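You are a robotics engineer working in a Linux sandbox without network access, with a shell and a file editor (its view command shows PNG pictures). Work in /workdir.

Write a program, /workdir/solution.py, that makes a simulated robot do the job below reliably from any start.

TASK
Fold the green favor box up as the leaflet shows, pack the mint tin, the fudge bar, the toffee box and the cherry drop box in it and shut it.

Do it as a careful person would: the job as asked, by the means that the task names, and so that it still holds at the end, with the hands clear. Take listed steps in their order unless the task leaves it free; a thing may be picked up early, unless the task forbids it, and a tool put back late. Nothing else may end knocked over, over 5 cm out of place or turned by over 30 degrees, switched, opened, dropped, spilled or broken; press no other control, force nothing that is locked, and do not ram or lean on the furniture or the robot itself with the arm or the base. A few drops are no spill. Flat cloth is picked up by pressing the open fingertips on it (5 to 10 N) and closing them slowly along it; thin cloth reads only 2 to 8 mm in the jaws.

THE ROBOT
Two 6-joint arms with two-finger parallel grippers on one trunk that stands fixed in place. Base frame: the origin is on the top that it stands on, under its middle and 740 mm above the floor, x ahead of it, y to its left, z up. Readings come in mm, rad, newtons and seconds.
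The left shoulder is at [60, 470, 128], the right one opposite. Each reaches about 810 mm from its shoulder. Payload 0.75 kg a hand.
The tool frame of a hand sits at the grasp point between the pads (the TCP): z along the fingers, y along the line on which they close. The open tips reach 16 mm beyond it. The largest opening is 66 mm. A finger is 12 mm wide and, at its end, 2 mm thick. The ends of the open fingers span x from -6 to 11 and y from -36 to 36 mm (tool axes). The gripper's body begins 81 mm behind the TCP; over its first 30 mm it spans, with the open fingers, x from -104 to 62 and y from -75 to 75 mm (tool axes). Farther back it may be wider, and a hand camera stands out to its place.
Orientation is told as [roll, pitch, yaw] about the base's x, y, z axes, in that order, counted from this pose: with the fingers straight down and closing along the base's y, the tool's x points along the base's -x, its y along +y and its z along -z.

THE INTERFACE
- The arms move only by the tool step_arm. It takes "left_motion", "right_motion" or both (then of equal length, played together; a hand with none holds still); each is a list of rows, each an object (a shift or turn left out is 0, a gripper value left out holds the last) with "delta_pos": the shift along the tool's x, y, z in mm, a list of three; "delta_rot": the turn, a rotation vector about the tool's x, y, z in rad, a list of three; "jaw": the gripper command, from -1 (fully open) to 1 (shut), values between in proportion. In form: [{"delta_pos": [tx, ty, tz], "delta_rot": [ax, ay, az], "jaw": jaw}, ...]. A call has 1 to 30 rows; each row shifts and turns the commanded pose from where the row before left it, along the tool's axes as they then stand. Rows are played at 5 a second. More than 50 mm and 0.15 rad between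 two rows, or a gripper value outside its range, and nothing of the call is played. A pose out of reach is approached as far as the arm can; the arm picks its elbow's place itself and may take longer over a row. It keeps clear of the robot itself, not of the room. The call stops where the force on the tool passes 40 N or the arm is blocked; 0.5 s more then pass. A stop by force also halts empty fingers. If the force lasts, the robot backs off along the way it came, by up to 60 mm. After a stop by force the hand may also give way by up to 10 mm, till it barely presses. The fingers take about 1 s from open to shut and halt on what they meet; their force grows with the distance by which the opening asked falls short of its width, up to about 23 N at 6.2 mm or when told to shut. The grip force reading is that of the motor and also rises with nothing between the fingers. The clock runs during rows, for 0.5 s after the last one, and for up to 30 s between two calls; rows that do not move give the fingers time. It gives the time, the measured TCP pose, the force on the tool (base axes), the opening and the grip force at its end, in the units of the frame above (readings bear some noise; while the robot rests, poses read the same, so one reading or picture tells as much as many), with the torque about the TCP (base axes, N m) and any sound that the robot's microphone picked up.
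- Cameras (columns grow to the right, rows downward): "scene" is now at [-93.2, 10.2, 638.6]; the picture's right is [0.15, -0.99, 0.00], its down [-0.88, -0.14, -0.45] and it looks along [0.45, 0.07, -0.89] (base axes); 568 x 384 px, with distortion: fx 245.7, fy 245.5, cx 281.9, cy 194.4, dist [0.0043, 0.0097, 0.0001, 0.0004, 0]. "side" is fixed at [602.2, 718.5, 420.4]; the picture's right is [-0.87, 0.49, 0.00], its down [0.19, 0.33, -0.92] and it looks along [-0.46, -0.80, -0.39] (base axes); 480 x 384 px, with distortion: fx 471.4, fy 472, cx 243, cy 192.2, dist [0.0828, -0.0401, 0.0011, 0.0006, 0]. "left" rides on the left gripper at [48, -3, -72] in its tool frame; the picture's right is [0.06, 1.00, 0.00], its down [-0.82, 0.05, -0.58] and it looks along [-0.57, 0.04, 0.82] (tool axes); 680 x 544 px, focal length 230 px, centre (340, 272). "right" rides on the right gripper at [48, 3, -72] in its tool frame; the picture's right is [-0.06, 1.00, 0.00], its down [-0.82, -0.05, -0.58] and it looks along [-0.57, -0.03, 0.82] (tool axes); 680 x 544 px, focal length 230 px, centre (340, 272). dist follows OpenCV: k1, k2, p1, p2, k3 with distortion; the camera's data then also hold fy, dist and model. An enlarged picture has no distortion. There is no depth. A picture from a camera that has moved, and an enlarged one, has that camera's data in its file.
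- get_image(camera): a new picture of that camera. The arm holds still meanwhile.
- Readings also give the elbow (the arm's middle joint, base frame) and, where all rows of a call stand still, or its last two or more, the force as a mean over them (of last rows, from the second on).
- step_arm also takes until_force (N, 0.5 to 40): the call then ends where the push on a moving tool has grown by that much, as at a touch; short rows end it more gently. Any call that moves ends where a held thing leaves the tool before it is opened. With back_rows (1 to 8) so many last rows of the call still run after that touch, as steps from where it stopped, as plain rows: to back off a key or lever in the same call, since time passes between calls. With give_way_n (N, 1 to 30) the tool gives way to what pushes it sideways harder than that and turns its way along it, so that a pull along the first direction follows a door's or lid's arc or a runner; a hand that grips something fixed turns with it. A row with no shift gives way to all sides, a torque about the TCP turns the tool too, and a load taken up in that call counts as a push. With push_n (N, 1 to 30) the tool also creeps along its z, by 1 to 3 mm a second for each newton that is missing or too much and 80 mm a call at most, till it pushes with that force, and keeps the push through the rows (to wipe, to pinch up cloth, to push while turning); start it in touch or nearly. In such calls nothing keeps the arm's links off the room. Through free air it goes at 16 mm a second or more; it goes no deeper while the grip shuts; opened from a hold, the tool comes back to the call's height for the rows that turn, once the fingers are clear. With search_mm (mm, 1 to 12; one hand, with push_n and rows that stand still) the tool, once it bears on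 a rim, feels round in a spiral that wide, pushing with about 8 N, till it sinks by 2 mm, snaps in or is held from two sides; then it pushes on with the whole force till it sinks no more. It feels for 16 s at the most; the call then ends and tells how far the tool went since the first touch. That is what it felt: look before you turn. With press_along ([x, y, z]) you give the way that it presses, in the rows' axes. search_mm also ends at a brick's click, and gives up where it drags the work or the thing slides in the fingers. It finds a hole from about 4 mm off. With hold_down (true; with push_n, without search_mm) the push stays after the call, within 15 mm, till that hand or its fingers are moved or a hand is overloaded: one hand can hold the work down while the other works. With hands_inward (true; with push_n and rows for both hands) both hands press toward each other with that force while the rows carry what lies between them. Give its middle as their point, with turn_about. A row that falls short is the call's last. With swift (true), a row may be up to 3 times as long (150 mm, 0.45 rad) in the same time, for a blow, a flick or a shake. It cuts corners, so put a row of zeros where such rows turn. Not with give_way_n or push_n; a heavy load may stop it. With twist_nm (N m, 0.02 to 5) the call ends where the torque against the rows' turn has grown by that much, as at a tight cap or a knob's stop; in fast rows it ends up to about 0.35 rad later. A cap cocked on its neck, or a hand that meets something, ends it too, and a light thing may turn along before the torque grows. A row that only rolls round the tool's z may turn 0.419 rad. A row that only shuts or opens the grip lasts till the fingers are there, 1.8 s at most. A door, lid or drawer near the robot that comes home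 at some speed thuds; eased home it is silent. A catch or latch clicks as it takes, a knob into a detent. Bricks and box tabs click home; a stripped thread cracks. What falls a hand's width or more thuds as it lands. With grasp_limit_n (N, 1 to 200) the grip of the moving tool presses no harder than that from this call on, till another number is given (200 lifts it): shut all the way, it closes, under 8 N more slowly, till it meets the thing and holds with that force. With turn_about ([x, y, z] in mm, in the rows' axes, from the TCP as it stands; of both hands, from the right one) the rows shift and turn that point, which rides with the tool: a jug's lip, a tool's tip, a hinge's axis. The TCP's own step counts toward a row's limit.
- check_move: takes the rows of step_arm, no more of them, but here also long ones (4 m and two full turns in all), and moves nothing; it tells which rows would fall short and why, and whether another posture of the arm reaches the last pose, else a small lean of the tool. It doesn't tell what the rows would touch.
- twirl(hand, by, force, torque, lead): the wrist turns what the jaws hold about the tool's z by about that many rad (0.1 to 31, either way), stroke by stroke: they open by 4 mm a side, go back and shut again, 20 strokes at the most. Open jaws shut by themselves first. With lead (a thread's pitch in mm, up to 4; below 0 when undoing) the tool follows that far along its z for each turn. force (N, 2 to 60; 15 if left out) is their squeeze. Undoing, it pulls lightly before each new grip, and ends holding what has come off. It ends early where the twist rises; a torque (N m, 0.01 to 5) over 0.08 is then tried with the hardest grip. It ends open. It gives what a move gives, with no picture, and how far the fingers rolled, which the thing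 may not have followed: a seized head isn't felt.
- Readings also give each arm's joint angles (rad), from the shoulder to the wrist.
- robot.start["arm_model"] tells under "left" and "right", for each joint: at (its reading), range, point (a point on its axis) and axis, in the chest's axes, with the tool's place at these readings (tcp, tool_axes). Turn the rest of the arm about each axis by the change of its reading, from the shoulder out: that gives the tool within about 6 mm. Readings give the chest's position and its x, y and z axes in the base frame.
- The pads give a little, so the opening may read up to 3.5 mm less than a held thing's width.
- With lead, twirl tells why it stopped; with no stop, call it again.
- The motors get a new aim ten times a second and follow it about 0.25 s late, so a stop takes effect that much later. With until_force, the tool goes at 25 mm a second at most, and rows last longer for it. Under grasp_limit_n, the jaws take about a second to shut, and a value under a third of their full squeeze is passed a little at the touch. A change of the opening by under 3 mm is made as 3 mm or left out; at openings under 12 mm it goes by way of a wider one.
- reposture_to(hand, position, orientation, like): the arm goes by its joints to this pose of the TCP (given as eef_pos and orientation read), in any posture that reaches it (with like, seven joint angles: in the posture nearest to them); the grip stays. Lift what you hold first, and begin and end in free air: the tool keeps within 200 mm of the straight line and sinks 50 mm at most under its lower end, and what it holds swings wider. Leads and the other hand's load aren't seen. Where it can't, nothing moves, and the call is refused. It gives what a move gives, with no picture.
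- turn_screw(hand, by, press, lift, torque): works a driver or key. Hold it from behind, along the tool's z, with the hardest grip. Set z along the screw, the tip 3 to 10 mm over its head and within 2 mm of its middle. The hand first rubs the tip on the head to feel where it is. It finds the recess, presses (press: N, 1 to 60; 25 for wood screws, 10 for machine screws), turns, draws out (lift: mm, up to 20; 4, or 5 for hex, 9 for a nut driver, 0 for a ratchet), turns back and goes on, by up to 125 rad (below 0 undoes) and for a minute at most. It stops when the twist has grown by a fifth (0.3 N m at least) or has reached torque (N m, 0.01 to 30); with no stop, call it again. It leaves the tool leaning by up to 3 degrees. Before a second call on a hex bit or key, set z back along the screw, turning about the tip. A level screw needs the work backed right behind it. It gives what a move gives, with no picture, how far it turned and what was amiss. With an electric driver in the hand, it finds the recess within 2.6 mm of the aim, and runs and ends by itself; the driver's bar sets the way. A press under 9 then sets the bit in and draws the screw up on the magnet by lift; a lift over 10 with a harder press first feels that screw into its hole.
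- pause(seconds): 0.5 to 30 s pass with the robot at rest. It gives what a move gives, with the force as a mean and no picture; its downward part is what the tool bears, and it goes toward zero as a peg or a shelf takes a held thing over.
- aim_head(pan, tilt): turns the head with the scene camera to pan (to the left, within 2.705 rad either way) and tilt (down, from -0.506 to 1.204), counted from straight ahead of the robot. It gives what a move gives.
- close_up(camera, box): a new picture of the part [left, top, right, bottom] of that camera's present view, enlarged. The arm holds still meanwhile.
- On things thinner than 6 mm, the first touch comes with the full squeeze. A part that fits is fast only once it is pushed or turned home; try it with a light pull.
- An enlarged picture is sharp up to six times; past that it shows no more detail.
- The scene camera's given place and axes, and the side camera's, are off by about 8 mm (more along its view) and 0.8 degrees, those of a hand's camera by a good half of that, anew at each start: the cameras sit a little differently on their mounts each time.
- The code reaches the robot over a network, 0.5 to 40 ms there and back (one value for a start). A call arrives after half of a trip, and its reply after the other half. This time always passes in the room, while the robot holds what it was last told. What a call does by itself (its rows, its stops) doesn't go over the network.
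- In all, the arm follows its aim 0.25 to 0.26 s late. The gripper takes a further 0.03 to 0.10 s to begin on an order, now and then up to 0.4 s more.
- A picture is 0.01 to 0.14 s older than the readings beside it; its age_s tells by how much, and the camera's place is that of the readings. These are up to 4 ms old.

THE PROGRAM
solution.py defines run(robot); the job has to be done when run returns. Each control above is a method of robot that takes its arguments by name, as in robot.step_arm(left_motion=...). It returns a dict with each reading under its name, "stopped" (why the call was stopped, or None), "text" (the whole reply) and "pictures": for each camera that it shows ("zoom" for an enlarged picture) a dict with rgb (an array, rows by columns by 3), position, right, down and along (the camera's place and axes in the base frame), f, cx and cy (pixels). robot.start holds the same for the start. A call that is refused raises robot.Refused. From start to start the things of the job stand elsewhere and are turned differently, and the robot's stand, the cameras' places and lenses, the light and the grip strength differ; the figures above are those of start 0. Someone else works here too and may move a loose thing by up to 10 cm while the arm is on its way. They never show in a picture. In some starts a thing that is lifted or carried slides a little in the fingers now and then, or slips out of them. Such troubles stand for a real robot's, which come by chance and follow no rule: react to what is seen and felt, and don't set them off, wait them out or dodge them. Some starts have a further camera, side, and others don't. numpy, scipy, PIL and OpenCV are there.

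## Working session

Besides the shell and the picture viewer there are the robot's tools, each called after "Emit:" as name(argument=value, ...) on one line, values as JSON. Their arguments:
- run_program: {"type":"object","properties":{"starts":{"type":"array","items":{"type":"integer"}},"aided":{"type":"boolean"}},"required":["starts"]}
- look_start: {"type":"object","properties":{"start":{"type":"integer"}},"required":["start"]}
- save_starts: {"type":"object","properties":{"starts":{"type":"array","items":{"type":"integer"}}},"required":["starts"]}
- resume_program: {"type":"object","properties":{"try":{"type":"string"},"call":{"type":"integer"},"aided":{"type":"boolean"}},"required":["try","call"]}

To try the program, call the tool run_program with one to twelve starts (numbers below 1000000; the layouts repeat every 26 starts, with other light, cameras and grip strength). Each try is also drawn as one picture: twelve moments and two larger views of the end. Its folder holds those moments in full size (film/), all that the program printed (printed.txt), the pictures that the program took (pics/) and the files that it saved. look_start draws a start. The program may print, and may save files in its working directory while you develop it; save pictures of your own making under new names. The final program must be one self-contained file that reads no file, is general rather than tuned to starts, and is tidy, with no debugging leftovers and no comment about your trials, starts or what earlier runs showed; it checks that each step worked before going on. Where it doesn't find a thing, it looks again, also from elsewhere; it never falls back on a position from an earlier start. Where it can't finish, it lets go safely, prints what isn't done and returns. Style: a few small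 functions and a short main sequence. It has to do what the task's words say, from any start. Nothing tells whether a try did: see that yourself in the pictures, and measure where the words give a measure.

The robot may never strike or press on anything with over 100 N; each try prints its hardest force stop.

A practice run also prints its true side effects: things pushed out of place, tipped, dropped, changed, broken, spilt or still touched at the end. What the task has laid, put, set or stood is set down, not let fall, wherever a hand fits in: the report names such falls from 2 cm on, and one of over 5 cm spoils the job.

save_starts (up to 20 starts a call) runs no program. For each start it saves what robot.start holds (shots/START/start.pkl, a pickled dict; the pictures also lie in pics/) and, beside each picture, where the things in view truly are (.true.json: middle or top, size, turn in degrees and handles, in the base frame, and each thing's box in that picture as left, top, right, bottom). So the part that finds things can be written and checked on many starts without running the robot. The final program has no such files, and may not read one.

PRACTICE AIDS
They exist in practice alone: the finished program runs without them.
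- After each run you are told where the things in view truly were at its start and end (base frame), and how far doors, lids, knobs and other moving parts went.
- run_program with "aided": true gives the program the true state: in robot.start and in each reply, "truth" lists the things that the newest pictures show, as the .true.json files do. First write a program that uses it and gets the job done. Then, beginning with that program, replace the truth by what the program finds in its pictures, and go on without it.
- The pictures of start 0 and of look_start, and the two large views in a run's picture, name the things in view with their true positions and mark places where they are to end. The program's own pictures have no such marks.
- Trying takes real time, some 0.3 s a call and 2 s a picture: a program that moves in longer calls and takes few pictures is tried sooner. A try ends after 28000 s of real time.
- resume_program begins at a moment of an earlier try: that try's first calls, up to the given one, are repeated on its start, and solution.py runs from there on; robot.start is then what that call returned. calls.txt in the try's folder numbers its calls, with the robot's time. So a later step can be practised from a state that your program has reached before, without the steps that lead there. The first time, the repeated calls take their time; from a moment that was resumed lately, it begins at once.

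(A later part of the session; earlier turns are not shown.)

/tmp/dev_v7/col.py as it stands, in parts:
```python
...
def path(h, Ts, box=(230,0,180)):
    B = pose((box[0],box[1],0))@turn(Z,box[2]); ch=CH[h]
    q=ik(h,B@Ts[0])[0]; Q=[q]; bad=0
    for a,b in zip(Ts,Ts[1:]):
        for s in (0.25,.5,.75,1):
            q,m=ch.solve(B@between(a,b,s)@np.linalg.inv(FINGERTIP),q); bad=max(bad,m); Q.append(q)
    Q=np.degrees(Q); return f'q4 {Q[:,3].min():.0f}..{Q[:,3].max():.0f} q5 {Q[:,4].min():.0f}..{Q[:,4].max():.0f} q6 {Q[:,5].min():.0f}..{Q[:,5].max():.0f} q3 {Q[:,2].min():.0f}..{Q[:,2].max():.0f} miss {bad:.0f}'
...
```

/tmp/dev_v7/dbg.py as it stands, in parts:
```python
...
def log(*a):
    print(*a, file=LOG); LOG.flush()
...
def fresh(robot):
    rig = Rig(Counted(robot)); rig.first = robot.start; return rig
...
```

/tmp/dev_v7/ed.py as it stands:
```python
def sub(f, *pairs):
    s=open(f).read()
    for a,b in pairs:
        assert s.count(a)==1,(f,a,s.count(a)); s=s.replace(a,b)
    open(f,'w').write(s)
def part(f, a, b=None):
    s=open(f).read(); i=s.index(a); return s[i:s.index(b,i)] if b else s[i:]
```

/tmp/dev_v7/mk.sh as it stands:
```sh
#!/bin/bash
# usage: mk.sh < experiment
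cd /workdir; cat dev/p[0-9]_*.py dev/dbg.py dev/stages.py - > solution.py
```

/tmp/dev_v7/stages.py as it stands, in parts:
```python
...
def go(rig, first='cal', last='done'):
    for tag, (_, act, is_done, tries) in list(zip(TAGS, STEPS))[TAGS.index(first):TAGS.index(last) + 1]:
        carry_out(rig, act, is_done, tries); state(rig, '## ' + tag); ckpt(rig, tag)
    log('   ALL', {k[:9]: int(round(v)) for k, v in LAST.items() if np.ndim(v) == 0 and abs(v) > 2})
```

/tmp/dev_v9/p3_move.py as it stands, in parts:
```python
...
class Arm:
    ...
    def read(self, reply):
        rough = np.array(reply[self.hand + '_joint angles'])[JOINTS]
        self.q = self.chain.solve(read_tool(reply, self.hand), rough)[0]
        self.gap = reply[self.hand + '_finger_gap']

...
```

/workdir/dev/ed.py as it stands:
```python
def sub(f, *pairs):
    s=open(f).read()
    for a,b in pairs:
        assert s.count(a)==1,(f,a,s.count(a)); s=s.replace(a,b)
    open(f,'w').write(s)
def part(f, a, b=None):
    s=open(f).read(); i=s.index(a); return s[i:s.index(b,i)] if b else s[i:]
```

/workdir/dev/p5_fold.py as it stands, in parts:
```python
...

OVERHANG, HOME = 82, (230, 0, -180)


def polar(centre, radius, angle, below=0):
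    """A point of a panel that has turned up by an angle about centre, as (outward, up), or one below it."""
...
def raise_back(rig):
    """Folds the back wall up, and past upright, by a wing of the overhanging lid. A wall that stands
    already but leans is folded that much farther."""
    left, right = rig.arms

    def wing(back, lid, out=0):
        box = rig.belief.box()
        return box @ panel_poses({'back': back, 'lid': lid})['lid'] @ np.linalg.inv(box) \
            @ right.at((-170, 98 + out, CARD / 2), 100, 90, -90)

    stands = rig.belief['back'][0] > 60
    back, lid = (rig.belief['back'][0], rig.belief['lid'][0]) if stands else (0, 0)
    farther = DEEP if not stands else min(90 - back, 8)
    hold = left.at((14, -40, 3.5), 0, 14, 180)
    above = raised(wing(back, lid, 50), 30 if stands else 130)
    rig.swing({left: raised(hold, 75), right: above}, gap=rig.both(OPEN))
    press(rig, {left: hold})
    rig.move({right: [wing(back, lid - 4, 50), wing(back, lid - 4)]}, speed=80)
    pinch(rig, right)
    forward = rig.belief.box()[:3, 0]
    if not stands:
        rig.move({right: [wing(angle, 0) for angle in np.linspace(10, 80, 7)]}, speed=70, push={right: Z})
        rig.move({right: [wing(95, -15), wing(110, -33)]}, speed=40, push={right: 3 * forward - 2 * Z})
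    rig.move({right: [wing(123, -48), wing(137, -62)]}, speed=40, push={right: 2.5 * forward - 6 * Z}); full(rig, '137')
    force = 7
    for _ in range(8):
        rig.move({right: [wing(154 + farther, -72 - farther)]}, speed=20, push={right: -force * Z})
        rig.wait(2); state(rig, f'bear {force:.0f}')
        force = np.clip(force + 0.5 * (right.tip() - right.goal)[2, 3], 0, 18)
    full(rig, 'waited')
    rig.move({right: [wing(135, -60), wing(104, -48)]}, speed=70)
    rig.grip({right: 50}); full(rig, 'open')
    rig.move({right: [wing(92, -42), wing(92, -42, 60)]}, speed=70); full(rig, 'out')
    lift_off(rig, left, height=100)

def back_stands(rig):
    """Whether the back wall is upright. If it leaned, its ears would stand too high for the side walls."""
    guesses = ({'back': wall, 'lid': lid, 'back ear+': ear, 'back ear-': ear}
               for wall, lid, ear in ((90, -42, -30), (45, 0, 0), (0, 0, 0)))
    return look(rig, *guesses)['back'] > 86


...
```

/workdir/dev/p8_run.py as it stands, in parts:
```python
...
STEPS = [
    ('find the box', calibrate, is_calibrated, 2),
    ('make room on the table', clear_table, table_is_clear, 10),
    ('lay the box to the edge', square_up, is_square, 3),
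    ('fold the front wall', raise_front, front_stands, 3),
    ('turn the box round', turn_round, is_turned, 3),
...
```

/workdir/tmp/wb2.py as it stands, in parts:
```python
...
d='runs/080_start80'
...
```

```bash
cd /workdir && python3 - <<'E'
import glob,re
for f in sorted(glob.glob('runs/101*/log.txt')):
    L=open(f).read().split('\n')
    st={}; out=[]; on=False
    for l in L:
        if l.startswith('DEEP'): out.append(l)
        if l.startswith('## turned'): on=True
        if l.startswith('## back'): on=False
        if '|' in l:
            for k,v in re.findall(r'([a-z]+(?: ear)?[+-]?)=(-?\d+)(?![,\d])',l.split('|')[1]): st[k]=int(v)
            t=l[:8].strip()
            if t.startswith('bear'): out.append(f"{t[5:]}N:{st['back']}/{re.search(r' R [^ ]+ e[^,]+,[^,]+,([^ ]+)',l)[1]}")
            if t=='open': out.append(f"rest{st['back']}")
            if t in('## ears','up'): out.append(f"{t[-4:]}:{st.get('back')}")
            if t=='down': out.append(f"top{st.get('top-')},{st.get('top+')}")
        if on and l.startswith('look') and "'back'" in l: out.append('look'+re.search(r"'back': (\d+)",l)[1]+'\n      ')
        if on and 'CLOSE' in l: out.append(l.strip()[:130])
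        if 'Traceback' in l or 'Error' in l: out.append(l)
    print(f[5:-8],*[o for o in out if 'None,None' not in o])
E
```

```text
101_start1003 DEEP 0 7N:149/3 9N:152/2 9N:155/-2 9N:156/-3 7N:156/-3 6N:156/-3 4N:156/-3 3N:156/-3 rest89 look86
       ears:82 up:88 top98,None up:87 top73,96
101_start27317 DEEP 0 7N:142/9 11N:146/5 14N:150/2 15N:159/-6 12N:159/-7 9N:159/-7 6N:159/-6 3N:159/-5 rest91 look89
       ears:83 up:90 top97,None up:90 top83,97
101_start316609 DEEP 0 7N:148/4 9N:151/1 9N:157/-4 7N:157/-5 5N:157/-4 3N:157/-4 1N:157/-3 0N:157/-3 rest89 look88
       ears:82 up:89 top98,None up:87 top79,94
101_start466862 DEEP 0 7N:149/4 9N:155/-1 8N:157/-2 7N:157/-3 6N:157/-3 4N:157/-3 2N:157/-3 1N:157/-3 rest90 look88
       ears:83 up:89 top97,None up:87 top74,98
101_start621022 DEEP 0 7N:147/3 9N:148/2 10N:153/-2 8N:155/-4 6N:155/-4 5N:155/-4 3N:155/-3 1N:153/-2 rest88 look86
       ears:81 up:87 top95,None up:85 top78,98
101_start696930 DEEP -12 7N:139/5 10N:142/3 11N:142/2 12N:145/0 12N:148/-2 11N:150/-4 9N:152/-5 6N:152/-5 rest85 look84
       7N:160/2 8N:160/1 8N:160/1 9N:160/1 9N:160/1 9N:160/1 10N:160/0 10N:160/0 rest92 look91
       ears:85 up:91 top98,None up:90 top82,98
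101_start743956 DEEP -12 7N:139/4 9N:139/3 11N:143/1 11N:143/0 11N:145/-1 10N:145/-2 10N:147/-3 8N:147/-3 rest84 look82
       7N:160/3 9N:160/3 10N:160/2 11N:162/1 12N:162/1 12N:162/1 13N:162/0 13N:162/0 rest92 look91
       ears:85 up:91 top99,None up:91 top77,98
101_start794137 DEEP -12 7N:138/5 9N:140/4 11N:142/2 12N:144/0 13N:147/-2 12N:147/-3 10N:149/-4 8N:149/-4 rest85 look84
       7N:159/2 8N:159/2 9N:160/1 9N:160/0 10N:160/0 10N:160/0 10N:160/0 10N:160/0 rest92 look91
       ears:84 up:91 top96,None up:89 top74,99
```

```bash
cd /workdir && python3 - <<'E'
import sys; sys.path.insert(0,'dev')
from ed import *
sub('dev/p5_fold.py',
 ("    farther = DEEP if not stands else min(90 - back, 8)\n","    deepest = CREASE + (min(90 - back, 5) if stands else 0)\n"),
 ("wing(154 + farther, -72 - farther)","wing(deepest, 82 - deepest)"),
 ("already but leans is folded that much farther.","already but leans is folded farther."),
 ("['back'] > 86\n","['back'] > 86.5\n"),
 ("OVERHANG, HOME = 82, (230, 0, -180)\n","OVERHANG, HOME = 82, (230, 0, -180)\n# The back wall springs back to upright from this angle.\nCREASE = 156\n"))
E
dev/mk.sh <<'E'
def shallow(rig):
    global CREASE
    CREASE = 142 if rig.belief['back'][0] < 60 else 156
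    raise_back(rig)
def experiment(robot):
    STEPS[5] = (STEPS[5][0], shallow, *STEPS[5][2:])
    rig = fresh(robot); go(rig); print('done')
E
```

```text
(no output)
```

Emit:
run_program(starts=[621022,721208,180670,438878,360645,935075], aided=true)

```text
start 621022: the program ran to its end; ended at 860 s after 572 calls; force stops 0; side effects: none; picture: runs/102_start621022/film.png
truly, at the start (base frame, mm): green favor box middle [173.0, -8.0, 2.0], turned 87.0 degrees; mint tin middle [201.0, -425.0, 9.0], turned 142.0 degrees; green favor box inside top [169.0, -8.0, 3.0], turned 87.0 degrees; fudge bar middle [297.0, -240.0, 9.0], turned 105.0 degrees; toffee box middle [62.0, 280.0, 9.0], turned 73.0 degrees; cherry drop box middle [237.0, 323.0, 9.0], turned -154.0 degrees; green favor box right front ear middle [258.0, 101.0, 2.0], turned to -0.0 degrees (shut 90.0, open 0.0); green favor box front wall middle [253.0, -12.0, 2.0], turned to 0.0 degrees (shut 90.0, open 0.0); green favor box right outer wall middle [179.0, 112.0, 2.0], turned to -0.0 degrees (shut 90.0, open 0.0); green favor box right wall top middle [180.0, 141.0, 2.0], turned to 0.0 degrees (shut 90.0, open 0.0); green favor box right inner wall middle [182.0, 171.0, 2.0], turned to 0.0 degrees (shut 90.0, open 0.0); green favor box left front ear middle [247.0, -125.0, 2.0], turned to -0.0 degrees (shut 90.0, open 0.0); green favor box right back ear middle [100.0, 109.0, 2.0], turned to 0.0 degrees (shut 90.0, open 0.0); green favor box left wall top middle [166.0, -158.0, 2.0], turned to 0.0 degrees (shut 90.0, open 0.0); green favor box left inner wall middle [165.0, -187.0, 2.0], turned to 0.0 degrees (shut 90.0, open 0.0); green favor box left outer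 wall middle [167.0, -128.0, 2.0], turned to -0.0 degrees (shut 90.0, open 0.0)
truly, at the end (base frame, mm): green favor box middle [237.0, -3.0, 2.0], turned -96.0 degrees; mint tin middle [265.0, -49.0, 12.0], turned -96.0 degrees; green favor box inside top [241.0, -3.0, 3.0], turned -96.0 degrees; fudge bar middle [276.0, 30.0, 12.0], turned 84.0 degrees; toffee box middle [234.0, 41.0, 12.0], turned 84.0 degrees; cherry drop box middle [223.0, -40.0, 12.0], turned -95.0 degrees; green favor box left wall top middle [246.0, 87.0, 55.0], turned to 90.2 degrees (shut 90.0, open 0.0); green favor box right wall top middle [228.0, -93.0, 55.0], turned to 90.1 degrees (shut 90.0, open 0.0); green favor box right back ear middle [258.0, -96.0, 26.0], turned to 89.5 degrees (shut 90.0, open 0.0); green favor box left outer wall middle [247.0, 90.0, 28.0], turned to 89.5 degrees (shut 90.0, open 0.0); green favor box right outer wall middle [228.0, -96.0, 28.0], turned to 89.5 degrees (shut 90.0, open 0.0); green favor box left back ear middle [276.0, 84.0, 26.0], turned to 89.5 degrees (shut 90.0, open 0.0); green favor box left inner wall middle [246.0, 83.0, 29.0], turned to 89.1 degrees (shut 90.0, open 0.0); green favor box left lid wing middle [246.0, 79.0, 33.0], turned to 88.8 degrees (shut 90.0, open 0.0); green favor box right inner wall middle [229.0, -89.0, 29.0], turned to 89.1 degrees (shut 90.0, open 0.0); green favor box right lid wing middle [229.0, -85.0, 33.0], turned to 88.8 degrees (shut 90.0, open 0.0)
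truly, parts that move: green favor box right front ear turns from 90 (shut) to 0 (open) degrees: -0 at the start, -41.4 to 156.9 on the way, 89.5 at the end; green favor box front wall turns from 90 (shut) to 0 (open) degrees: 0 at the start, 0 to 150 on the way, 89.1 at the end; green favor box right outer wall turns from 90 (shut) to 0 (open) degrees: -0 at the start, -0 to 90.5 on the way, 89.5 at the end; green favor box right wall top turns from 90 (shut) to 0 (open) degrees: 0 at the start, 0 to 99.1 on the way, 90.1 at the end; green favor box right inner wall turns from 90 (shut) to 0 (open) degrees: 0 at the start, 0 to 108.8 on the way, 89.1 at the end; green favor box left front ear turns from 90 (shut) to 0 (open) degrees: -0 at the start, -41.4 to 154.6 on the way, 89.5 at the end; green favor box right back ear turns from 90 (shut) to 0 (open) degrees: 0 at the start, -78.9 to 152.6 on the way, 89.5 at the end; green favor box left wall top turns from 90 (shut) to 0 (open) degrees: 0 at the start, 0 to 98.3 on the way, 90.2 at the end
Trouble: the mint tin had to be drawn clear first
Trouble: the toffee box is not where it was
done

start 721208: the program ran to its end; ended at 544 s after 312 calls; force stops 2, the hardest at 40 N; side effects: none; picture: runs/102_start721208/film.png
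truly, at the start (base frame, mm): green favor box middle [162.0, 11.0, 2.0], turned 81.0 degrees; mint tin middle [122.0, -286.0, 9.0], turned -12.0 degrees; green favor box inside top [158.0, 11.0, 3.0], turned 81.0 degrees; fudge bar middle [245.0, -244.0, 9.0], turned -134.0 degrees; toffee box middle [2.0, 231.0, 9.0], turned -23.0 degrees; cherry drop box middle [134.0, 340.0, 9.0], turned -162.0 degrees; green favor box left front ear middle [222.0, -114.0, 2.0], turned to -0.0 degrees (shut 90.0, open 0.0); green favor box front wall middle [241.0, -2.0, 2.0], turned to 0.0 degrees (shut 90.0, open 0.0); green favor box right front ear middle [258.0, 110.0, 2.0], turned to -0.0 degrees (shut 90.0, open 0.0); green favor box left outer wall middle [143.0, -108.0, 2.0], turned to -0.0 degrees (shut 90.0, open 0.0); green favor box left wall top middle [139.0, -137.0, 2.0], turned to 0.0 degrees (shut 90.0, open 0.0); green favor box left inner wall middle [134.0, -166.0, 2.0], turned to 0.0 degrees (shut 90.0, open 0.0); green favor box right inner wall middle [190.0, 188.0, 2.0], turned to 0.0 degrees (shut 90.0, open 0.0); green favor box right wall top middle [186.0, 159.0, 2.0], turned to 0.0 degrees (shut 90.0, open 0.0); green favor box right outer wall middle [181.0, 129.0, 2.0], turned to -0.0 degrees (shut 90.0, open 0.0); green favor box right back ear middle [102.0, 135.0, 2.0], turned to 0.0 degrees (shut 90.0, open 0.0)
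truly, at the end (base frame, mm): green favor box middle [220.0, 15.0, 2.0], turned -93.0 degrees; mint tin middle [122.0, -286.0, 9.0], turned -12.0 degrees; green favor box inside top [224.0, 15.0, 3.0], turned -93.0 degrees; fudge bar middle [36.0, -240.0, 9.0], turned -91.0 degrees; toffee box middle [2.0, 231.0, 9.0], turned -23.0 degrees; cherry drop box middle [134.0, 340.0, 9.0], turned -162.0 degrees; green favor box left lid wing middle [316.0, 112.0, 93.0], turned to 0.0 degrees (shut 90.0, open 0.0); green favor box right lid wing middle [306.0, -90.0, 93.0], turned to -0.0 degrees (shut 90.0, open 0.0); green favor box left wall top middle [224.0, 105.0, 55.0], turned to 78.8 degrees (shut 90.0, open 0.0); green favor box right wall top middle [214.0, -110.0, 47.0], turned to 54.5 degrees (shut 90.0, open 0.0); green favor box left back ear middle [255.0, 104.0, 27.0], turned to 89.5 degrees (shut 90.0, open 0.0); green favor box left outer wall middle [225.0, 109.0, 28.0], turned to 89.6 degrees (shut 90.0, open 0.0); green favor box right inner wall middle [215.0, -86.0, 63.0], turned to 44.1 degrees (shut 90.0, open 0.0); green favor box left inner wall middle [224.0, 102.0, 30.0], turned to 100.3 degrees (shut 90.0, open 0.0); green favor box left front ear middle [194.0, 107.0, 26.0], turned to 89.5 degrees (shut 90.0, open 0.0); green favor box right outer wall middle [214.0, -94.0, 23.0], turned to 51.8 degrees (shut 90.0, open 0.0)
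truly, parts that move: green favor box left front ear turns from 90 (shut) to 0 (open) degrees: -0 at the start, -59.7 to 153.9 on the way, 89.5 at the end; green favor box front wall turns from 90 (shut) to 0 (open) degrees: 0 at the start, 0 to 155.2 on the way, 90.7 at the end; green favor box right front ear turns from 90 (shut) to 0 (open) degrees: -0 at the start, -59.7 to 156.9 on the way, 88.1 at the end; green favor box left outer wall turns from 90 (shut) to 0 (open) degrees: -0 at the start, -0 to 90.5 on the way, 89.6 at the end; green favor box left wall top turns from 90 (shut) to 0 (open) degrees: 0 at the start, 0 to 99.2 on the way, 78.8 at the end; green favor box left inner wall turns from 90 (shut) to 0 (open) degrees: 0 at the start, 0 to 109.8 on the way, 100.3 at the end; green favor box right inner wall turns from 90 (shut) to 0 (open) degrees: 0 at the start, 0 to 111.7 on the way, 44.1 at the end; green favor box right wall top turns from 90 (shut) to 0 (open) degrees: 0 at the start, 0 to 99.1 on the way, 54.5 at the end
Trouble: a move was stopped: stopped in row 3 (right hand): the force on the tool passed its limit at 40 N (the readings are from after the stop); the commanded pose is now the measured one
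Trouble: a move was stopped: stopped in row 3 (right hand): the force on the tool passed its limit at 40 N (the readings are from after the stop); the commanded pose is now the measured one

start 180670: the program ran to its end; ended at 778 s after 477 calls; force stops 0; side effects: none; picture: runs/102_start180670/film.png
truly, at the start (base frame, mm): green favor box middle [155.0, 23.0, 2.0], turned 79.0 degrees; mint tin middle [296.0, -265.0, 9.0], turned 15.0 degrees; green favor box inside top [151.0, 23.0, 3.0], turned 79.0 degrees; fudge bar middle [122.0, -277.0, 9.0], turned 32.0 degrees; toffee box middle [193.0, 320.0, 9.0], turned 40.0 degrees; cherry drop box middle [71.0, 288.0, 9.0], turned 70.0 degrees; green favor box left front ear middle [211.0, -104.0, 2.0], turned to -0.0 degrees (shut 90.0, open 0.0); green favor box front wall middle [234.0, 7.0, 2.0], turned to 0.0 degrees (shut 90.0, open 0.0); green favor box right front ear middle [255.0, 119.0, 2.0], turned to -0.0 degrees (shut 90.0, open 0.0); green favor box left outer wall middle [132.0, -95.0, 2.0], turned to -0.0 degrees (shut 90.0, open 0.0); green favor box left wall top middle [127.0, -124.0, 2.0], turned to 0.0 degrees (shut 90.0, open 0.0); green favor box right inner wall middle [190.0, 199.0, 2.0], turned to 0.0 degrees (shut 90.0, open 0.0); green favor box right wall top middle [184.0, 170.0, 2.0], turned to 0.0 degrees (shut 90.0, open 0.0); green favor box right outer wall middle [178.0, 140.0, 2.0], turned to -0.0 degrees (shut 90.0, open 0.0); green favor box left inner wall middle [121.0, -153.0, 2.0], turned to 0.0 degrees (shut 90.0, open 0.0); green favor box right back ear middle [99.0, 149.0, 2.0], turned to 0.0 degrees (shut 90.0, open 0.0)
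truly, at the end (base frame, mm): green favor box middle [247.0, 0.0, 2.0], turned -94.0 degrees; mint tin middle [275.0, -45.0, 12.0], turned 87.0 degrees; green favor box inside top [251.0, 0.0, 3.0], turned -94.0 degrees; fudge bar middle [283.0, 34.0, 12.0], turned 86.0 degrees; toffee box middle [240.0, 44.0, 12.0], turned 87.0 degrees; cherry drop box middle [233.0, -37.0, 12.0], turned 87.0 degrees; green favor box left wall top middle [252.0, 90.0, 54.0], turned to 91.3 degrees (shut 90.0, open 0.0); green favor box right wall top middle [241.0, -90.0, 55.0], turned to 90.2 degrees (shut 90.0, open 0.0); green favor box left outer wall middle [252.0, 93.0, 28.0], turned to 89.5 degrees (shut 90.0, open 0.0); green favor box right back ear middle [271.0, -92.0, 26.0], turned to 89.5 degrees (shut 90.0, open 0.0); green favor box left back ear middle [282.0, 88.0, 26.0], turned to 89.5 degrees (shut 90.0, open 0.0); green favor box right outer wall middle [241.0, -93.0, 28.0], turned to 89.5 degrees (shut 90.0, open 0.0); green favor box left lid wing middle [251.0, 82.0, 34.0], turned to 88.7 degrees (shut 90.0, open 0.0); green favor box left inner wall middle [252.0, 86.0, 28.0], turned to 87.9 degrees (shut 90.0, open 0.0); green favor box right inner wall middle [241.0, -86.0, 29.0], turned to 89.0 degrees (shut 90.0, open 0.0); green favor box right lid wing middle [241.0, -82.0, 34.0], turned to 88.7 degrees (shut 90.0, open 0.0)
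truly, parts that move: green favor box left front ear turns from 90 (shut) to 0 (open) degrees: -0 at the start, -46.8 to 156.1 on the way, 89.5 at the end; green favor box front wall turns from 90 (shut) to 0 (open) degrees: 0 at the start, 0 to 151.5 on the way, 89 at the end; green favor box right front ear turns from 90 (shut) to 0 (open) degrees: -0 at the start, -46.8 to 153.5 on the way, 89.5 at the end; green favor box left outer wall turns from 90 (shut) to 0 (open) degrees: -0 at the start, -0 to 90.5 on the way, 89.5 at the end; green favor box left wall top turns from 90 (shut) to 0 (open) degrees: 0 at the start, 0 to 99.2 on the way, 91.3 at the end; green favor box right inner wall turns from 90 (shut) to 0 (open) degrees: 0 at the start, 0 to 109.8 on the way, 89 at the end; green favor box right wall top turns from 90 (shut) to 0 (open) degrees: 0 at the start, 0 to 99.3 on the way, 90.2 at the end; green favor box right outer wall turns from 90 (shut) to 0 (open) degrees: -0 at the start, -0 to 90.5 on the way, 89.5 at the end
done

start 438878: the program ran to its end; ended at 872 s after 589 calls; force stops 0; side effects: none; picture: runs/102_start438878/film.png
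truly, at the start (base frame, mm): green favor box middle [223.0, -11.0, 2.0], turned 93.0 degrees; mint tin middle [26.0, -306.0, 9.0], turned 116.0 degrees; green favor box inside top [219.0, -11.0, 3.0], turned 93.0 degrees; fudge bar middle [167.0, -274.0, 9.0], turned -66.0 degrees; toffee box middle [62.0, 231.0, 9.0], turned -8.0 degrees; cherry drop box middle [72.0, 339.0, 9.0], turned 111.0 degrees; green favor box right front ear middle [296.0, 107.0, 2.0], turned to -0.0 degrees (shut 90.0, open 0.0); green favor box right wall top middle [215.0, 139.0, 2.0], turned to 0.0 degrees (shut 90.0, open 0.0); green favor box right outer wall middle [216.0, 109.0, 2.0], turned to -0.0 degrees (shut 90.0, open 0.0); green favor box right inner wall middle [213.0, 168.0, 2.0], turned to 0.0 degrees (shut 90.0, open 0.0); green favor box left front ear middle [308.0, -120.0, 2.0], turned to -0.0 degrees (shut 90.0, open 0.0); green favor box left outer wall middle [230.0, -131.0, 2.0], turned to -0.0 degrees (shut 90.0, open 0.0); green favor box left wall top middle [231.0, -161.0, 2.0], turned to 0.0 degrees (shut 90.0, open 0.0); green favor box left inner wall middle [233.0, -190.0, 2.0], turned to 0.0 degrees (shut 90.0, open 0.0); green favor box front wall middle [303.0, -7.0, 2.0], turned to 0.0 degrees (shut 90.0, open 0.0); green favor box left back ear middle [150.0, -129.0, 2.0], turned to 0.0 degrees (shut 90.0, open 0.0)
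truly, at the end (base frame, mm): green favor box middle [241.0, 3.0, 2.0], turned -95.0 degrees; mint tin middle [270.0, -45.0, 12.0], turned 85.0 degrees; green favor box inside top [245.0, 3.0, 3.0], turned -95.0 degrees; fudge bar middle [279.0, 35.0, 12.0], turned -95.0 degrees; toffee box middle [236.0, 43.0, 12.0], turned -93.0 degrees; cherry drop box middle [227.0, -35.0, 12.0], turned 86.0 degrees; green favor box left wall top middle [249.0, 93.0, 55.0], turned to 89.3 degrees (shut 90.0, open 0.0); green favor box right wall top middle [234.0, -87.0, 55.0], turned to 90.1 degrees (shut 90.0, open 0.0); green favor box left outer wall middle [249.0, 96.0, 28.0], turned to 89.5 degrees (shut 90.0, open 0.0); green favor box right back ear middle [264.0, -89.0, 26.0], turned to 89.5 degrees (shut 90.0, open 0.0); green favor box left back ear middle [278.0, 90.0, 26.0], turned to 89.5 degrees (shut 90.0, open 0.0); green favor box right outer wall middle [234.0, -90.0, 28.0], turned to 89.5 degrees (shut 90.0, open 0.0); green favor box left inner wall middle [248.0, 89.0, 29.0], turned to 89.9 degrees (shut 90.0, open 0.0); green favor box left lid wing middle [248.0, 85.0, 33.0], turned to 88.8 degrees (shut 90.0, open 0.0); green favor box left front ear middle [218.0, 95.0, 27.0], turned to 89.5 degrees (shut 90.0, open 0.0); green favor box right inner wall middle [234.0, -83.0, 29.0], turned to 89.2 degrees (shut 90.0, open 0.0)
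truly, parts that move: green favor box right front ear turns from 90 (shut) to 0 (open) degrees: -0 at the start, -38.5 to 155.2 on the way, 89.5 at the end; green favor box right wall top turns from 90 (shut) to 0 (open) degrees: 0 at the start, 0 to 98.7 on the way, 90.1 at the end; green favor box right outer wall turns from 90 (shut) to 0 (open) degrees: -0 at the start, -0 to 90.5 on the way, 89.5 at the end; green favor box right inner wall turns from 90 (shut) to 0 (open) degrees: 0 at the start, 0 to 109.6 on the way, 89.2 at the end; green favor box left front ear turns from 90 (shut) to 0 (open) degrees: -0 at the start, -38.5 to 153.9 on the way, 89.5 at the end; green favor box left outer wall turns from 90 (shut) to 0 (open) degrees: -0 at the start, -0 to 90.5 on the way, 89.5 at the end; green favor box left wall top turns from 90 (shut) to 0 (open) degrees: 0 at the start, 0 to 98.9 on the way, 89.3 at the end; green favor box left inner wall turns from 90 (shut) to 0 (open) degrees: 0 at the start, 0 to 109.2 on the way, 89.9 at the end
Trouble: the mint tin had to be drawn clear first
Trouble: the cherry drop box had to be drawn clear first
done

start 360645: the program ran to its end; ended at 833 s after 530 calls; force stops 0; side effects: none; picture: runs/102_start360645/film.png
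truly, at the start (base frame, mm): green favor box middle [241.0, -69.0, 2.0], turned 115.0 degrees; mint tin middle [166.0, -320.0, 9.0], turned -142.0 degrees; green favor box inside top [237.0, -71.0, 3.0], turned 115.0 degrees; fudge bar middle [268.0, -502.0, 9.0], turned -46.0 degrees; toffee box middle [283.0, 327.0, 9.0], turned 91.0 degrees; cherry drop box middle [113.0, 264.0, 9.0], turned 177.0 degrees; green favor box front wall middle [313.0, -35.0, 2.0], turned to 0.0 degrees (shut 90.0, open 0.0); green favor box right front ear middle [264.0, 67.0, 2.0], turned to -0.0 degrees (shut 90.0, open 0.0); green favor box left inner wall middle [317.0, -231.0, 2.0], turned to 0.0 degrees (shut 90.0, open 0.0); green favor box left wall top middle [305.0, -205.0, 2.0], turned to 0.0 degrees (shut 90.0, open 0.0); green favor box left outer wall middle [292.0, -178.0, 2.0], turned to -0.0 degrees (shut 90.0, open 0.0); green favor box left front ear middle [361.0, -138.0, 2.0], turned to -0.0 degrees (shut 90.0, open 0.0); green favor box right outer wall middle [189.0, 39.0, 2.0], turned to -0.0 degrees (shut 90.0, open 0.0); green favor box right wall top middle [177.0, 66.0, 2.0], turned to 0.0 degrees (shut 90.0, open 0.0); green favor box left back ear middle [218.0, -206.0, 2.0], turned to 0.0 degrees (shut 90.0, open 0.0); green favor box right inner wall middle [164.0, 93.0, 2.0], turned to 0.0 degrees (shut 90.0, open 0.0)
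truly, at the end (base frame, mm): green favor box middle [245.0, -3.0, 2.0], turned -95.0 degrees; mint tin middle [274.0, -50.0, 12.0], turned -95.0 degrees; green favor box inside top [249.0, -4.0, 3.0], turned -95.0 degrees; fudge bar middle [283.0, 30.0, 12.0], turned 85.0 degrees; toffee box middle [239.0, 39.0, 12.0], turned 85.0 degrees; cherry drop box middle [231.0, -41.0, 12.0], turned 86.0 degrees; green favor box right wall top middle [238.0, -93.0, 54.0], turned to 91.8 degrees (shut 90.0, open 0.0); green favor box left wall top middle [252.0, 87.0, 55.0], turned to 89.7 degrees (shut 90.0, open 0.0); green favor box right back ear middle [268.0, -96.0, 26.0], turned to 89.5 degrees (shut 90.0, open 0.0); green favor box right outer wall middle [238.0, -97.0, 28.0], turned to 89.5 degrees (shut 90.0, open 0.0); green favor box left outer wall middle [253.0, 90.0, 28.0], turned to 89.5 degrees (shut 90.0, open 0.0); green favor box left back ear middle [282.0, 84.0, 26.0], turned to 89.5 degrees (shut 90.0, open 0.0); green favor box right inner wall middle [238.0, -90.0, 28.0], turned to 87.5 degrees (shut 90.0, open 0.0); green favor box right lid wing middle [239.0, -86.0, 33.0], turned to 88.8 degrees (shut 90.0, open 0.0); green favor box left inner wall middle [252.0, 83.0, 29.0], turned to 89.5 degrees (shut 90.0, open 0.0); green favor box left lid wing middle [252.0, 79.0, 33.0], turned to 88.8 degrees (shut 90.0, open 0.0)
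truly, parts that move: green favor box front wall turns from 90 (shut) to 0 (open) degrees: 0 at the start, 0 to 149 on the way, 89.2 at the end; green favor box right front ear turns from 90 (shut) to 0 (open) degrees: -0 at the start, -37.5 to 155.5 on the way, 89.5 at the end; green favor box left inner wall turns from 90 (shut) to 0 (open) degrees: 0 at the start, 0 to 110 on the way, 89.5 at the end; green favor box left wall top turns from 90 (shut) to 0 (open) degrees: 0 at the start, 0 to 98.4 on the way, 89.7 at the end; green favor box left outer wall turns from 90 (shut) to 0 (open) degrees: -0 at the start, -0 to 90.5 on the way, 89.5 at the end; green favor box left front ear turns from 90 (shut) to 0 (open) degrees: -0 at the start, -37.5 to 153.8 on the way, 89.5 at the end; green favor box right outer wall turns from 90 (shut) to 0 (open) degrees: -0 at the start, -0 to 90.5 on the way, 89.5 at the end; green favor box right wall top turns from 90 (shut) to 0 (open) degrees: 0 at the start, 0 to 98.5 on the way, 91.8 at the end
done

start 935075: the program ran to its end; ended at 780 s after 515 calls; force stops 0; side effects: none; picture: runs/102_start935075/film.png
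truly, at the start (base frame, mm): green favor box middle [264.0, -20.0, 2.0], turned 66.0 degrees; mint tin middle [285.0, -310.0, 9.0], turned -92.0 degrees; green favor box inside top [260.0, -18.0, 3.0], turned 66.0 degrees; fudge bar middle [313.0, -438.0, 9.0], turned -135.0 degrees; toffee box middle [54.0, 249.0, 9.0], turned -58.0 degrees; cherry drop box middle [202.0, 362.0, 9.0], turned -98.0 degrees; green favor box right outer wall middle [312.0, 90.0, 2.0], turned to -0.0 degrees (shut 90.0, open 0.0); green favor box right wall top middle [325.0, 117.0, 2.0], turned to 0.0 degrees (shut 90.0, open 0.0); green favor box right front ear middle [382.0, 52.0, 2.0], turned to -0.0 degrees (shut 90.0, open 0.0); green favor box right inner wall middle [336.0, 144.0, 2.0], turned to 0.0 degrees (shut 90.0, open 0.0); green favor box left front ear middle [290.0, -156.0, 2.0], turned to -0.0 degrees (shut 90.0, open 0.0); green favor box right back ear middle [237.0, 116.0, 2.0], turned to 0.0 degrees (shut 90.0, open 0.0); green favor box front wall middle [337.0, -53.0, 2.0], turned to 0.0 degrees (shut 90.0, open 0.0); green favor box left outer wall middle [215.0, -130.0, 2.0], turned to -0.0 degrees (shut 90.0, open 0.0); green favor box back wall middle [190.0, 13.0, 2.0], turned to -0.0 degrees (shut 90.0, open 0.0); green favor box left wall top middle [203.0, -157.0, 2.0], turned to 0.0 degrees (shut 90.0, open 0.0)
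truly, at the end (base frame, mm): green favor box middle [238.0, -1.0, 2.0], turned -95.0 degrees; mint tin middle [266.0, -45.0, 12.0], turned -95.0 degrees; green favor box inside top [242.0, -2.0, 3.0], turned -95.0 degrees; fudge bar middle [275.0, 30.0, 12.0], turned -95.0 degrees; toffee box middle [233.0, 41.0, 12.0], turned -95.0 degrees; cherry drop box middle [221.0, -40.0, 12.0], turned -94.0 degrees; green favor box left wall top middle [245.0, 89.0, 54.0], turned to 91.3 degrees (shut 90.0, open 0.0); green favor box right wall top middle [230.0, -91.0, 55.0], turned to 90.0 degrees (shut 90.0, open 0.0); green favor box right back ear middle [260.0, -94.0, 26.0], turned to 89.5 degrees (shut 90.0, open 0.0); green favor box left outer wall middle [245.0, 92.0, 28.0], turned to 89.5 degrees (shut 90.0, open 0.0); green favor box left back ear middle [275.0, 86.0, 26.0], turned to 89.5 degrees (shut 90.0, open 0.0); green favor box right outer wall middle [230.0, -95.0, 28.0], turned to 89.5 degrees (shut 90.0, open 0.0); green favor box left inner wall middle [245.0, 85.0, 28.0], turned to 87.9 degrees (shut 90.0, open 0.0); green favor box left lid wing middle [244.0, 81.0, 34.0], turned to 88.7 degrees (shut 90.0, open 0.0); green favor box right inner wall middle [231.0, -87.0, 29.0], turned to 89.3 degrees (shut 90.0, open 0.0); green favor box right lid wing middle [231.0, -84.0, 34.0], turned to 88.7 degrees (shut 90.0, open 0.0)
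truly, parts that move: green favor box right outer wall turns from 90 (shut) to 0 (open) degrees: -0 at the start, -0 to 90.5 on the way, 89.5 at the end; green favor box right wall top turns from 90 (shut) to 0 (open) degrees: 0 at the start, 0 to 98.8 on the way, 90 at the end; green favor box right front ear turns from 90 (shut) to 0 (open) degrees: -0 at the start, -30.8 to 154.4 on the way, 89.5 at the end; green favor box right inner wall turns from 90 (shut) to 0 (open) degrees: 0 at the start, 0 to 109.9 on the way, 89.3 at the end; green favor box left front ear turns from 90 (shut) to 0 (open) degrees: -0 at the start, -30.8 to 155.6 on the way, 89.5 at the end; green favor box right back ear turns from 90 (shut) to 0 (open) degrees: 0 at the start, -68.1 to 153.2 on the way, 89.5 at the end; green favor box front wall turns from 90 (shut) to 0 (open) degrees: 0 at the start, 0 to 147.5 on the way, 89.2 at the end; green favor box left outer wall turns from 90 (shut) to 0 (open) degrees: -0 at the start, -0 to 90.5 on the way, 89.5 at the end
Trouble: the cherry drop box had to be drawn clear first
done
```

```bash
cd /workdir && sed -n '/## turned/,$p' runs/102_start721208/log.txt | grep -v "^bear\|^CKPT\|^rest\|^let go" | cut -c1-215 | sed -n '1,75p'
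```

```text
## turned | box=218,5,2,-180,0
pinch [1.9]
137      L 16,40,4 e2,0,0 F0,0,15 g65 R -30,95,100 e1,-3,2 F3,-2,15 g2 | wing+=-2 front=86 back=136 back ear+=-2 lid=-60
waited   L 15,41,4 e1,1,0 F1,-4,14 g66 R -17,96,94 e3,-2,-2 F-2,4,14 g2 |
open     L 15,41,4 e1,1,0 F0,-4,14 g66 R -78,97,107 e-2,-1,1 F-2,-1,2 g50 | back ear+=-12 back=83 lid=-36
out      L 15,41,4 e1,1,0 F-1,-2,14 g66 R -92,156,103 e1,-2,1 F6,3,-5 g50 |
look [97.3 95.3 94. ] 0.59 [ 223.8    4.5 -180.8] {'back': 81, 'lid': -34, 'back ear+': -11, 'back ear-': -11}
NOT DONE
pinch [1.9]
137      L 13,40,4 e-1,0,0 F2,-7,16 g65 R -28,96,96 e4,-2,-2 F5,1,13 g2 | back=142 back ear+=-16 lid=-66
waited   L 13,40,4 e-1,0,0 F1,-6,13 g66 R -13,97,81 e-1,-1,0 F3,7,21 g2 |
open     L 13,40,4 e-1,0,0 F0,-4,13 g66 R -78,97,108 e-2,-1,3 F-3,-2,1 g50 | back=92 back ear+=-45 lid=-45
out      L 13,40,4 e-1,0,0 F0,-2,14 g66 R -91,158,104 e1,0,1 F6,2,-4 g50 |
look [96.8 95.5 90.6] 0.59 [ 223.5    4.6 -181.3] {'back': 90, 'lid': -39, 'back ear+': -45, 'back ear-': -45}
## back  | back ear-=-45
held     L 56,-52,25 e1,-4,-3 F3,-7,0 g2 | front=87
look [95.4] 0.76 [ 223.3    5.  -180.9] {}
  CLOSE {('r', 'wing+'): (12, 'f+', '18/24')}
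back ear+ L 56,-52,26 e2,-4,-2 F1,-2,0 g2 R -32,56,20 e0,-1,2 F-2,-4,1 g0 | box=216,7,2,-181,1 back ear+=151 back=88
front ear+ L 56,-52,28 e1,-4,0 F0,-1,-2 g2 R 31,56,20 e-2,-1,2 F-1,-4,1 g0 | front ear+=157 front=85 back=85
held     L 57,-66,98 e-1,0,3 F1,-2,-2 g40 R 55,49,27 e0,1,-1 F2,8,0 g2 | box=217,5,2,-181,0 front=87
look [90.3] 0.53 [ 227.7    5.4 -180.5] {}
  CLOSE {('l', 'wing-'): (-8, 'f-', '8/12')}
back ear- L -33,-58,19 e-2,-1,1 F-2,6,0 g0 R 60,50,28 e0,2,0 F1,3,0 g2 | box=217,3,2,-182,1 back ear-=150
front ear- L 33,-55,19 e-2,2,1 F-1,4,1 g0 R 60,50,30 e0,2,2 F0,1,-2 g2 | front ear-=154 front=86 back=83
look [97.4] 0.63 [ 222.8    3.8 -181. ] {'back': 84, 'lid': -42}
look [97.3] 0.6 [ 222.8    3.8 -181. ] {'front ear+': 88, 'back ear+': 95, 'front ear-': 91, 'back ear-': 92}
## ears  |
ear      L -30,-91,24 e0,-1,-2 F-1,-3,4 g2 R 55,49,27 e0,1,-1 F1,5,-1 g2 | box=215,5,2,-180,0
upright  L -24,-91,21 e1,-1,-1 F0,-2,6 g2 R 56,49,27 e0,1,-1 F1,6,0 g2 | front=87
righted  L 4,-89,86 e-1,1,1 F0,0,-4 g40 R 56,49,27 e0,1,-1 F1,4,0 g2 |
lifted   L 14,-222,6 e2,0,-1 F0,0,3 g0 R 54,53,42 e-1,2,-4 F3,7,-1 g2 | box=217,1,16,-182,7 front=82 outer+=2 back=92
up       L 12,-103,72 e0,-1,0 F-4,5,1 g48 R 55,51,26 e0,3,-2 F-1,-7,4 g2 | box=217,1,2,-182,0 inner-=6 top-=8 front=88 outer-=88 back ear-=89 outer+=1
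down     L 11,-74,39 e-1,-1,2 F-2,6,2 g48 R 55,51,26 e0,3,-1 F-1,-7,4 g2 | top-=99 inner-=10 outer-=90
gap 44   L 12,-74,22 e0,0,4 F-1,5,2 g44 R 55,51,26 e0,3,-1 F0,-4,4 g2 | inner-=38
gap 40   L 12,-77,9 e0,-1,1 F0,-3,3 g41 R 55,51,26 e0,3,-1 F0,-5,3 g2 | inner-=52
gap 30   L 13,-82,6 e1,-1,-1 F1,-9,-3 g30 R 55,49,26 e0,1,-1 F-1,-2,1 g2 | box=216,5,2,-181,0 inner-=62 outer-=89
gap 22   L 13,-84,7 e1,1,0 F1,-14,0 g23 R 55,48,27 e0,0,-1 F0,1,1 g2 | inner-=78 top-=87
STOP stopped in row 1 (left hand): the held thing left the tool; the commanded pose is now the measured one
gap 14   L 13,-88,8 e1,1,1 F-3,2,3 g14 R 55,48,27 e0,0,0 F1,2,-1 g2 | inner-=103 top-=71
   tab shut     - 90.0 70.4 109.8 y86.8 z3.8 clicks 0 gaps [8.1, 1.9]
seated   L 12,-89,7 e0,1,-1 F2,-7,-2 g8 R 54,48,27 e0,1,0 F0,1,-1 g2 | inner-=107 top-=73
   tab          - 89.9 73.4 106.9 y86.8 z3.5 clicks 0 gaps [8.1, 1.9]
lifted   L 11,-90,10 e-1,1,-3 F2,-7,-2 g8 R 12,221,7 e0,-1,0 F-1,-1,-6 g0 | box=218,5,13,-181,4
up       L 10,-91,6 e-2,-1,-2 F-2,7,4 g8 R 12,102,73 e0,1,1 F-2,-7,2 g48 | box=218,6,2,-181,0 inner+=6 top+=7 outer+=90 back ear+=90
down     L 10,-91,6 e-2,-1,-2 F0,5,4 g8 R 12,73,39 e0,-1,2 F-3,-7,1 g48 | top+=99 inner+=11
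gap 44   L 10,-90,6 e-2,0,-2 F0,4,7 g8 R 12,72,21 e0,-2,3 F-3,-6,2 g44 | inner+=36
gap 40   L 10,-90,6 e-2,0,-2 F0,3,5 g8 R 12,76,8 e0,0,1 F0,3,3 g40 | inner+=50 front ear+=90
gap 30   L 10,-90,5 e-2,0,-3 F1,1,4 g8 R 13,80,4 e1,-1,-3 F3,11,-3 g28 | inner+=62 outer+=89
gap 22   L 11,-89,5 e-1,1,-3 F0,1,3 g8 R 12,84,5 e0,-1,-2 F2,11,-2 g22 | box=218,4,2,-181,0 inner+=83 top+=83
STOP stopped in row 1 (right hand): the held thing left the tool; the commanded pose is now the measured one
gap 14   L 11,-89,5 e0,0,0 F0,0,2 g8 R 12,88,8 e0,-1,1 F-1,-4,-4 g12 | outer-=90 inner-=105 inner+=106 top-=76 top+=71
   tab shut     + 89.9 70.7 109.4 y86.7 z3.8 - 90.4 76.1 104.3 y86.8 z3.1 clicks 0 gaps [8.1, 8.4]
seated   L 11,-90,6 e0,-1,0 F0,0,2 g8 R 12,89,6 e0,-1,-3 F2,8,0 g8 | inner+=112 top+=68
   tab          + 90.1 68.4 111.7 y86.8 z4.1 - 90.0 75.1 105.2 y86.7 z3.3 clicks 0 gaps [8.1, 8.1]
look [92.7 86.4 77.8 96.6 89.4 81.4 85.5 78.2 69.8] 0.4 [ 220.7   10.2 -183. ] {'outer+': 45, 'top+': 45, 'inner+': 45, 'outer-': 91, 'top-': 88, 'inner-': 92}
NOT DONE
   tab shut     - 89.9 77.8 102.6 y86.7 z3.0 clicks 0 gaps [8.1, 60.1]
  SOUND ['heard: click, click']
seated   L 11,-90,7 e-1,0,-1 F3,-6,-2 g8 | box=217,12,3,-183,1 inner-=102 top-=79 front ear+=88
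   tab          - 89.8 79.0 101.5 y86.8 z2.9 clicks 2 gaps [8.1, 60.1]
lifted   L 11,-91,11 e-1,0,-2 F2,-6,-2 g8 R 12,221,7 e0,-1,0 F1,2,1 g0 | box=218,12,14,-183,5 top+=54 outer+=52
up       L 11,-90,6 e-1,0,-2 F-3,6,2 g8 R 12,99,74 e0,-2,2 F-2,-7,4 g48 | box=218,12,2,-183,0 inner+=63 top+=57 outer+=54 back ear+=88
down     L 11,-90,6 e-1,0,-2 F0,4,3 g8 R 11,62,63 e-1,-11,25 F-5,-6,21 g47 | inner+=11 top+=94 front ear+=133 outer+=83
STOP stopped in row 3 (right hand): the force on the tool passed its limit at 40 N (the readings are from after the stop); the commanded pose is now the measured one
TROUBLE a move was stopped: stopped in row 3 (right hand): the force on the tool passed its limit at 40 N (the readings are from after the stop); the commanded pose is now the measured one
trouble  L 11,-90,6 e0,0,0 F1,1,3 g8 R 12,61,60 e0,0,0 F1,3,8 g44 | inner+=20 top+=85 outer+=85
look [92.  85.4 77.  96.2 89.1 81.  84.8 77.6 69.4] 0.41 [ 223.3   12.3 -182.7] {'outer+': 48, 'top+': 48, 'inner+': 47, 'outer-': 91, 'top-': 88, 'inner-': 92}
NOT DONE
   tab shut     - 89.7 79.3 101.2 y86.8 z2.8 clicks 2 gaps [8.1, 64.2]
seated   L 12,-90,6 e0,0,-2 F2,-7,-2 g8 | box=220,14,3,-183,1 front=91 front ear+=89
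   tab          - 89.8 79.0 101.4 y86.7 z2.9 clicks 2 gaps [8.1, 64.2]
lifted   L 12,-91,12 e0,-1,-1 F4,-6,-1 g8 R 12,222,5 e0,0,-2 F-2,-2,3 g0 | box=221,15,15,-183,5 top+=54 outer+=51
up       L 13,-91,6 e1,-1,-2 F-3,5,2 g8 R 12,102,74 e0,0,2 F-3,-6,2 g48 | box=220,14,2,-183,0 inner+=36 top+=61 outer+=54
down     L 12,-91,6 e0,-1,-2 F-1,5,4 g8 R 9,65,63 e-3,-8,26 F-3,-10,24 g48 | inner+=40 top+=74 front ear+=110 outer+=71 back ear+=106
```

```bash
cd /workdir && python3 - <<'E'
import glob,re
for f in sorted(glob.glob('runs/*/log.txt')):
    if int(f[5:8])<62: continue
    L=open(f).read().split('\n')
    st={}; out=[]; on=False
    for l in L:
        if l.startswith('## ears'): on=True
        if l.startswith('## sides'): on=False
        if '|' in l:
            for k,v in re.findall(r'([a-z]+(?: ear)?[+-]?)=(-?\d+)(?![,\d])',l.split('|')[1]): st[k]=int(v)
            t=l[:8].strip()
            if on and t=='up': out.append(f"[b{st.get('back')} f{st.get('front')}]")
            if on and t=='seated': out.append('z'+'/'.join(re.findall(r'[LR] [^ ]+,(\d+) e',l)))
        if on and l.startswith('STOP'): out.append('S')
        if on and l.startswith('   tab'):
            m=re.search(r'([+-]) [\d.]+ ([\d.]+)',l)
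            if m: out.append(m[1]+m[2]+('' if 'shut' in l else ' c'+re.search(r'clicks (\d+)',l)[1]))
    if out: print(f[5:-8].replace('start',''),*out[:12])
E
```

```text
062_21 [b89 f87] S S -70.4 z7/29 -75.4 c0 [b87 f87] S S +79.8 z6/8 +80.8 c2
062_22 [b89 f87] S S -70.4 z8/28 -74.1 c0 [b89 f87] S +71.0 z6/7 +74.0 c0
062_23 [b89 f87] S -70.0 z7/28 -75.4 c0 [b88 f87] +70.5 z5/5 +75.7 c0
062_25 [b89 f87] S S -80.2 z7/27 -82.9 c2 [b89 f87] S S +69.9 z5/8 +72.7 c2
068_38 [b89 f87] S S -71.8 z8/28 -78.5 c2 [b89 f87] S S +73.9 z8/7 +78.9 c4
077_68 [b89 f88] S S -71.1 z7/26 -78.4 c2 [b87 f88] S S +70.5 z7/9 +71.7 c2
084_1001 [b89 f88] S -70.5 z7/29 -77.1 c2 [b89 f88] S +70.2 z6/8 +75.6 c2
084_1003 [b86 f88] S -71.2 z8/27 -76.0 c0 [b86 f88] S +70.9 z5/9 +71.2 c0
084_1005 [b90 f87] S -70.1 z8/28 -73.4 c0 [b90 f87] +70.1 z7/7 +74.9 c0
084_1014 [b89 f88] S -69.9 z9/28 -73.4 c0 [b89 f88] S S +71.0 z9/8 +73.9 c0
084_1021 [b89 f87] S -69.9 z7/29 -70.7 c0 [b88 f87] S S +70.9 z5/9 +72.3 c0
084_1033 [b89 f88] S -70.0 z6/26 -74.1 c0 [b89 f88] +70.2 z4/5 +75.3 c0
085_1001 [b89 f88] S -70.1 z7/27 -72.1 c0 [b88 f88] S S +72.2 z7/7 +72.1 c0
085_1005 [b89 f87] -69.9 z6/26 -73.3 c0 [b89 f87] +70.2 z5/7 +73.2 c0
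085_1012 [b90 f87] -70.5 z8/27 -75.3 c0 [b90 f87] S +70.0 z8/5 +73.8 c0
085_1013 [b89 f86] S -70.9 z9/26 -79.7 c2 [b87 f86] S S S +81.3 z9/8 +83.3 c4
085_1029 [b89 f88] S -70.1 z10/28 -71.3 c0 [b89 f88] S S +71.6 z9/9 +72.3 c0
085_800001 [b89 f87] S S -80.6 z11/28 -82.8 c2 [b88 f87] S S +71.7 z9/8 +73.1 c2
095_559238 [b90 f87] S S -70.0 z8/25 -73.3 c0 [b90 f87] S S +70.0 z8/6 +73.0 c0
099_621022 [b86 f87] -71.1 z5/27 -75.4 c0 [b86 f87] +70.8 z4/7 +76.0 c0
101_1003 [b88 f88] S S -71.0 z8/26 -73.3 c0 [b87 f88] +70.6 z6/7 +74.2 c0
101_27317 [b90 f87] S S -80.2 z7/26 -83.3 c2 [b90 f87] S S +70.1 z6/8 +72.5 c2
101_316609 [b89 f87] S S -70.7 z7/26 -76.3 c0 [b87 f87] +70.7 z7/10 +74.1 c2
101_466862 [b89 f87] -70.6 z7/27 -72.3 c0 [b87 f87] S +71.3 z7/8 +71.9 c0
101_621022 [b87 f87] -71.0 z6/25 -76.1 c0 [b85 f87] +71.2 z5/7 +75.5 c2
101_696930 [b91 f88] S S -79.6 z9/26 -82.3 c2 [b90 f88] S +72.6 z8/8 +76.8 c2
101_743956 [b91 f87] S S -70.7 z7/27 -75.2 c0 [b91 f87] S S +80.2 z5/7 +81.5 c2
101_794137 [b91 f88] S -70.4 z8/28 -72.1 c0 [b89 f88] S +69.8 z6/6 +72.3 c0
102_180670 [b91 f87] S S -80.1 z11/28 -82.5 c2 [b91 f87] S S +70.3 z9/7 +73.9 c2
102_360645 [b91 f87] S -70.0 z7/28 -73.5 c0 [b90 f87] S S S +70.5 z5/8 +72.6 c0
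102_438878 [b91 f88] S -71.0 z8/28 -75.7 c0 [b90 f88] S S +70.5 z7/7 +74.5 c0
102_621022 [b91 f87] S S -71.1 z7/26 -75.9 c0 [b91 f87] +71.3 z6/7 +75.8 c2
102_721208 [b92 f88] S -70.4 z7/27 -73.4 c0 [b92 f88] S +70.7 z6/6 +68.4 c0 -77.8 z7
102_935075 [b88 f87] -70.0 z8/25 -70.9 c0 [b88 f87] S +70.2 z8/6 +72.6 c0
```

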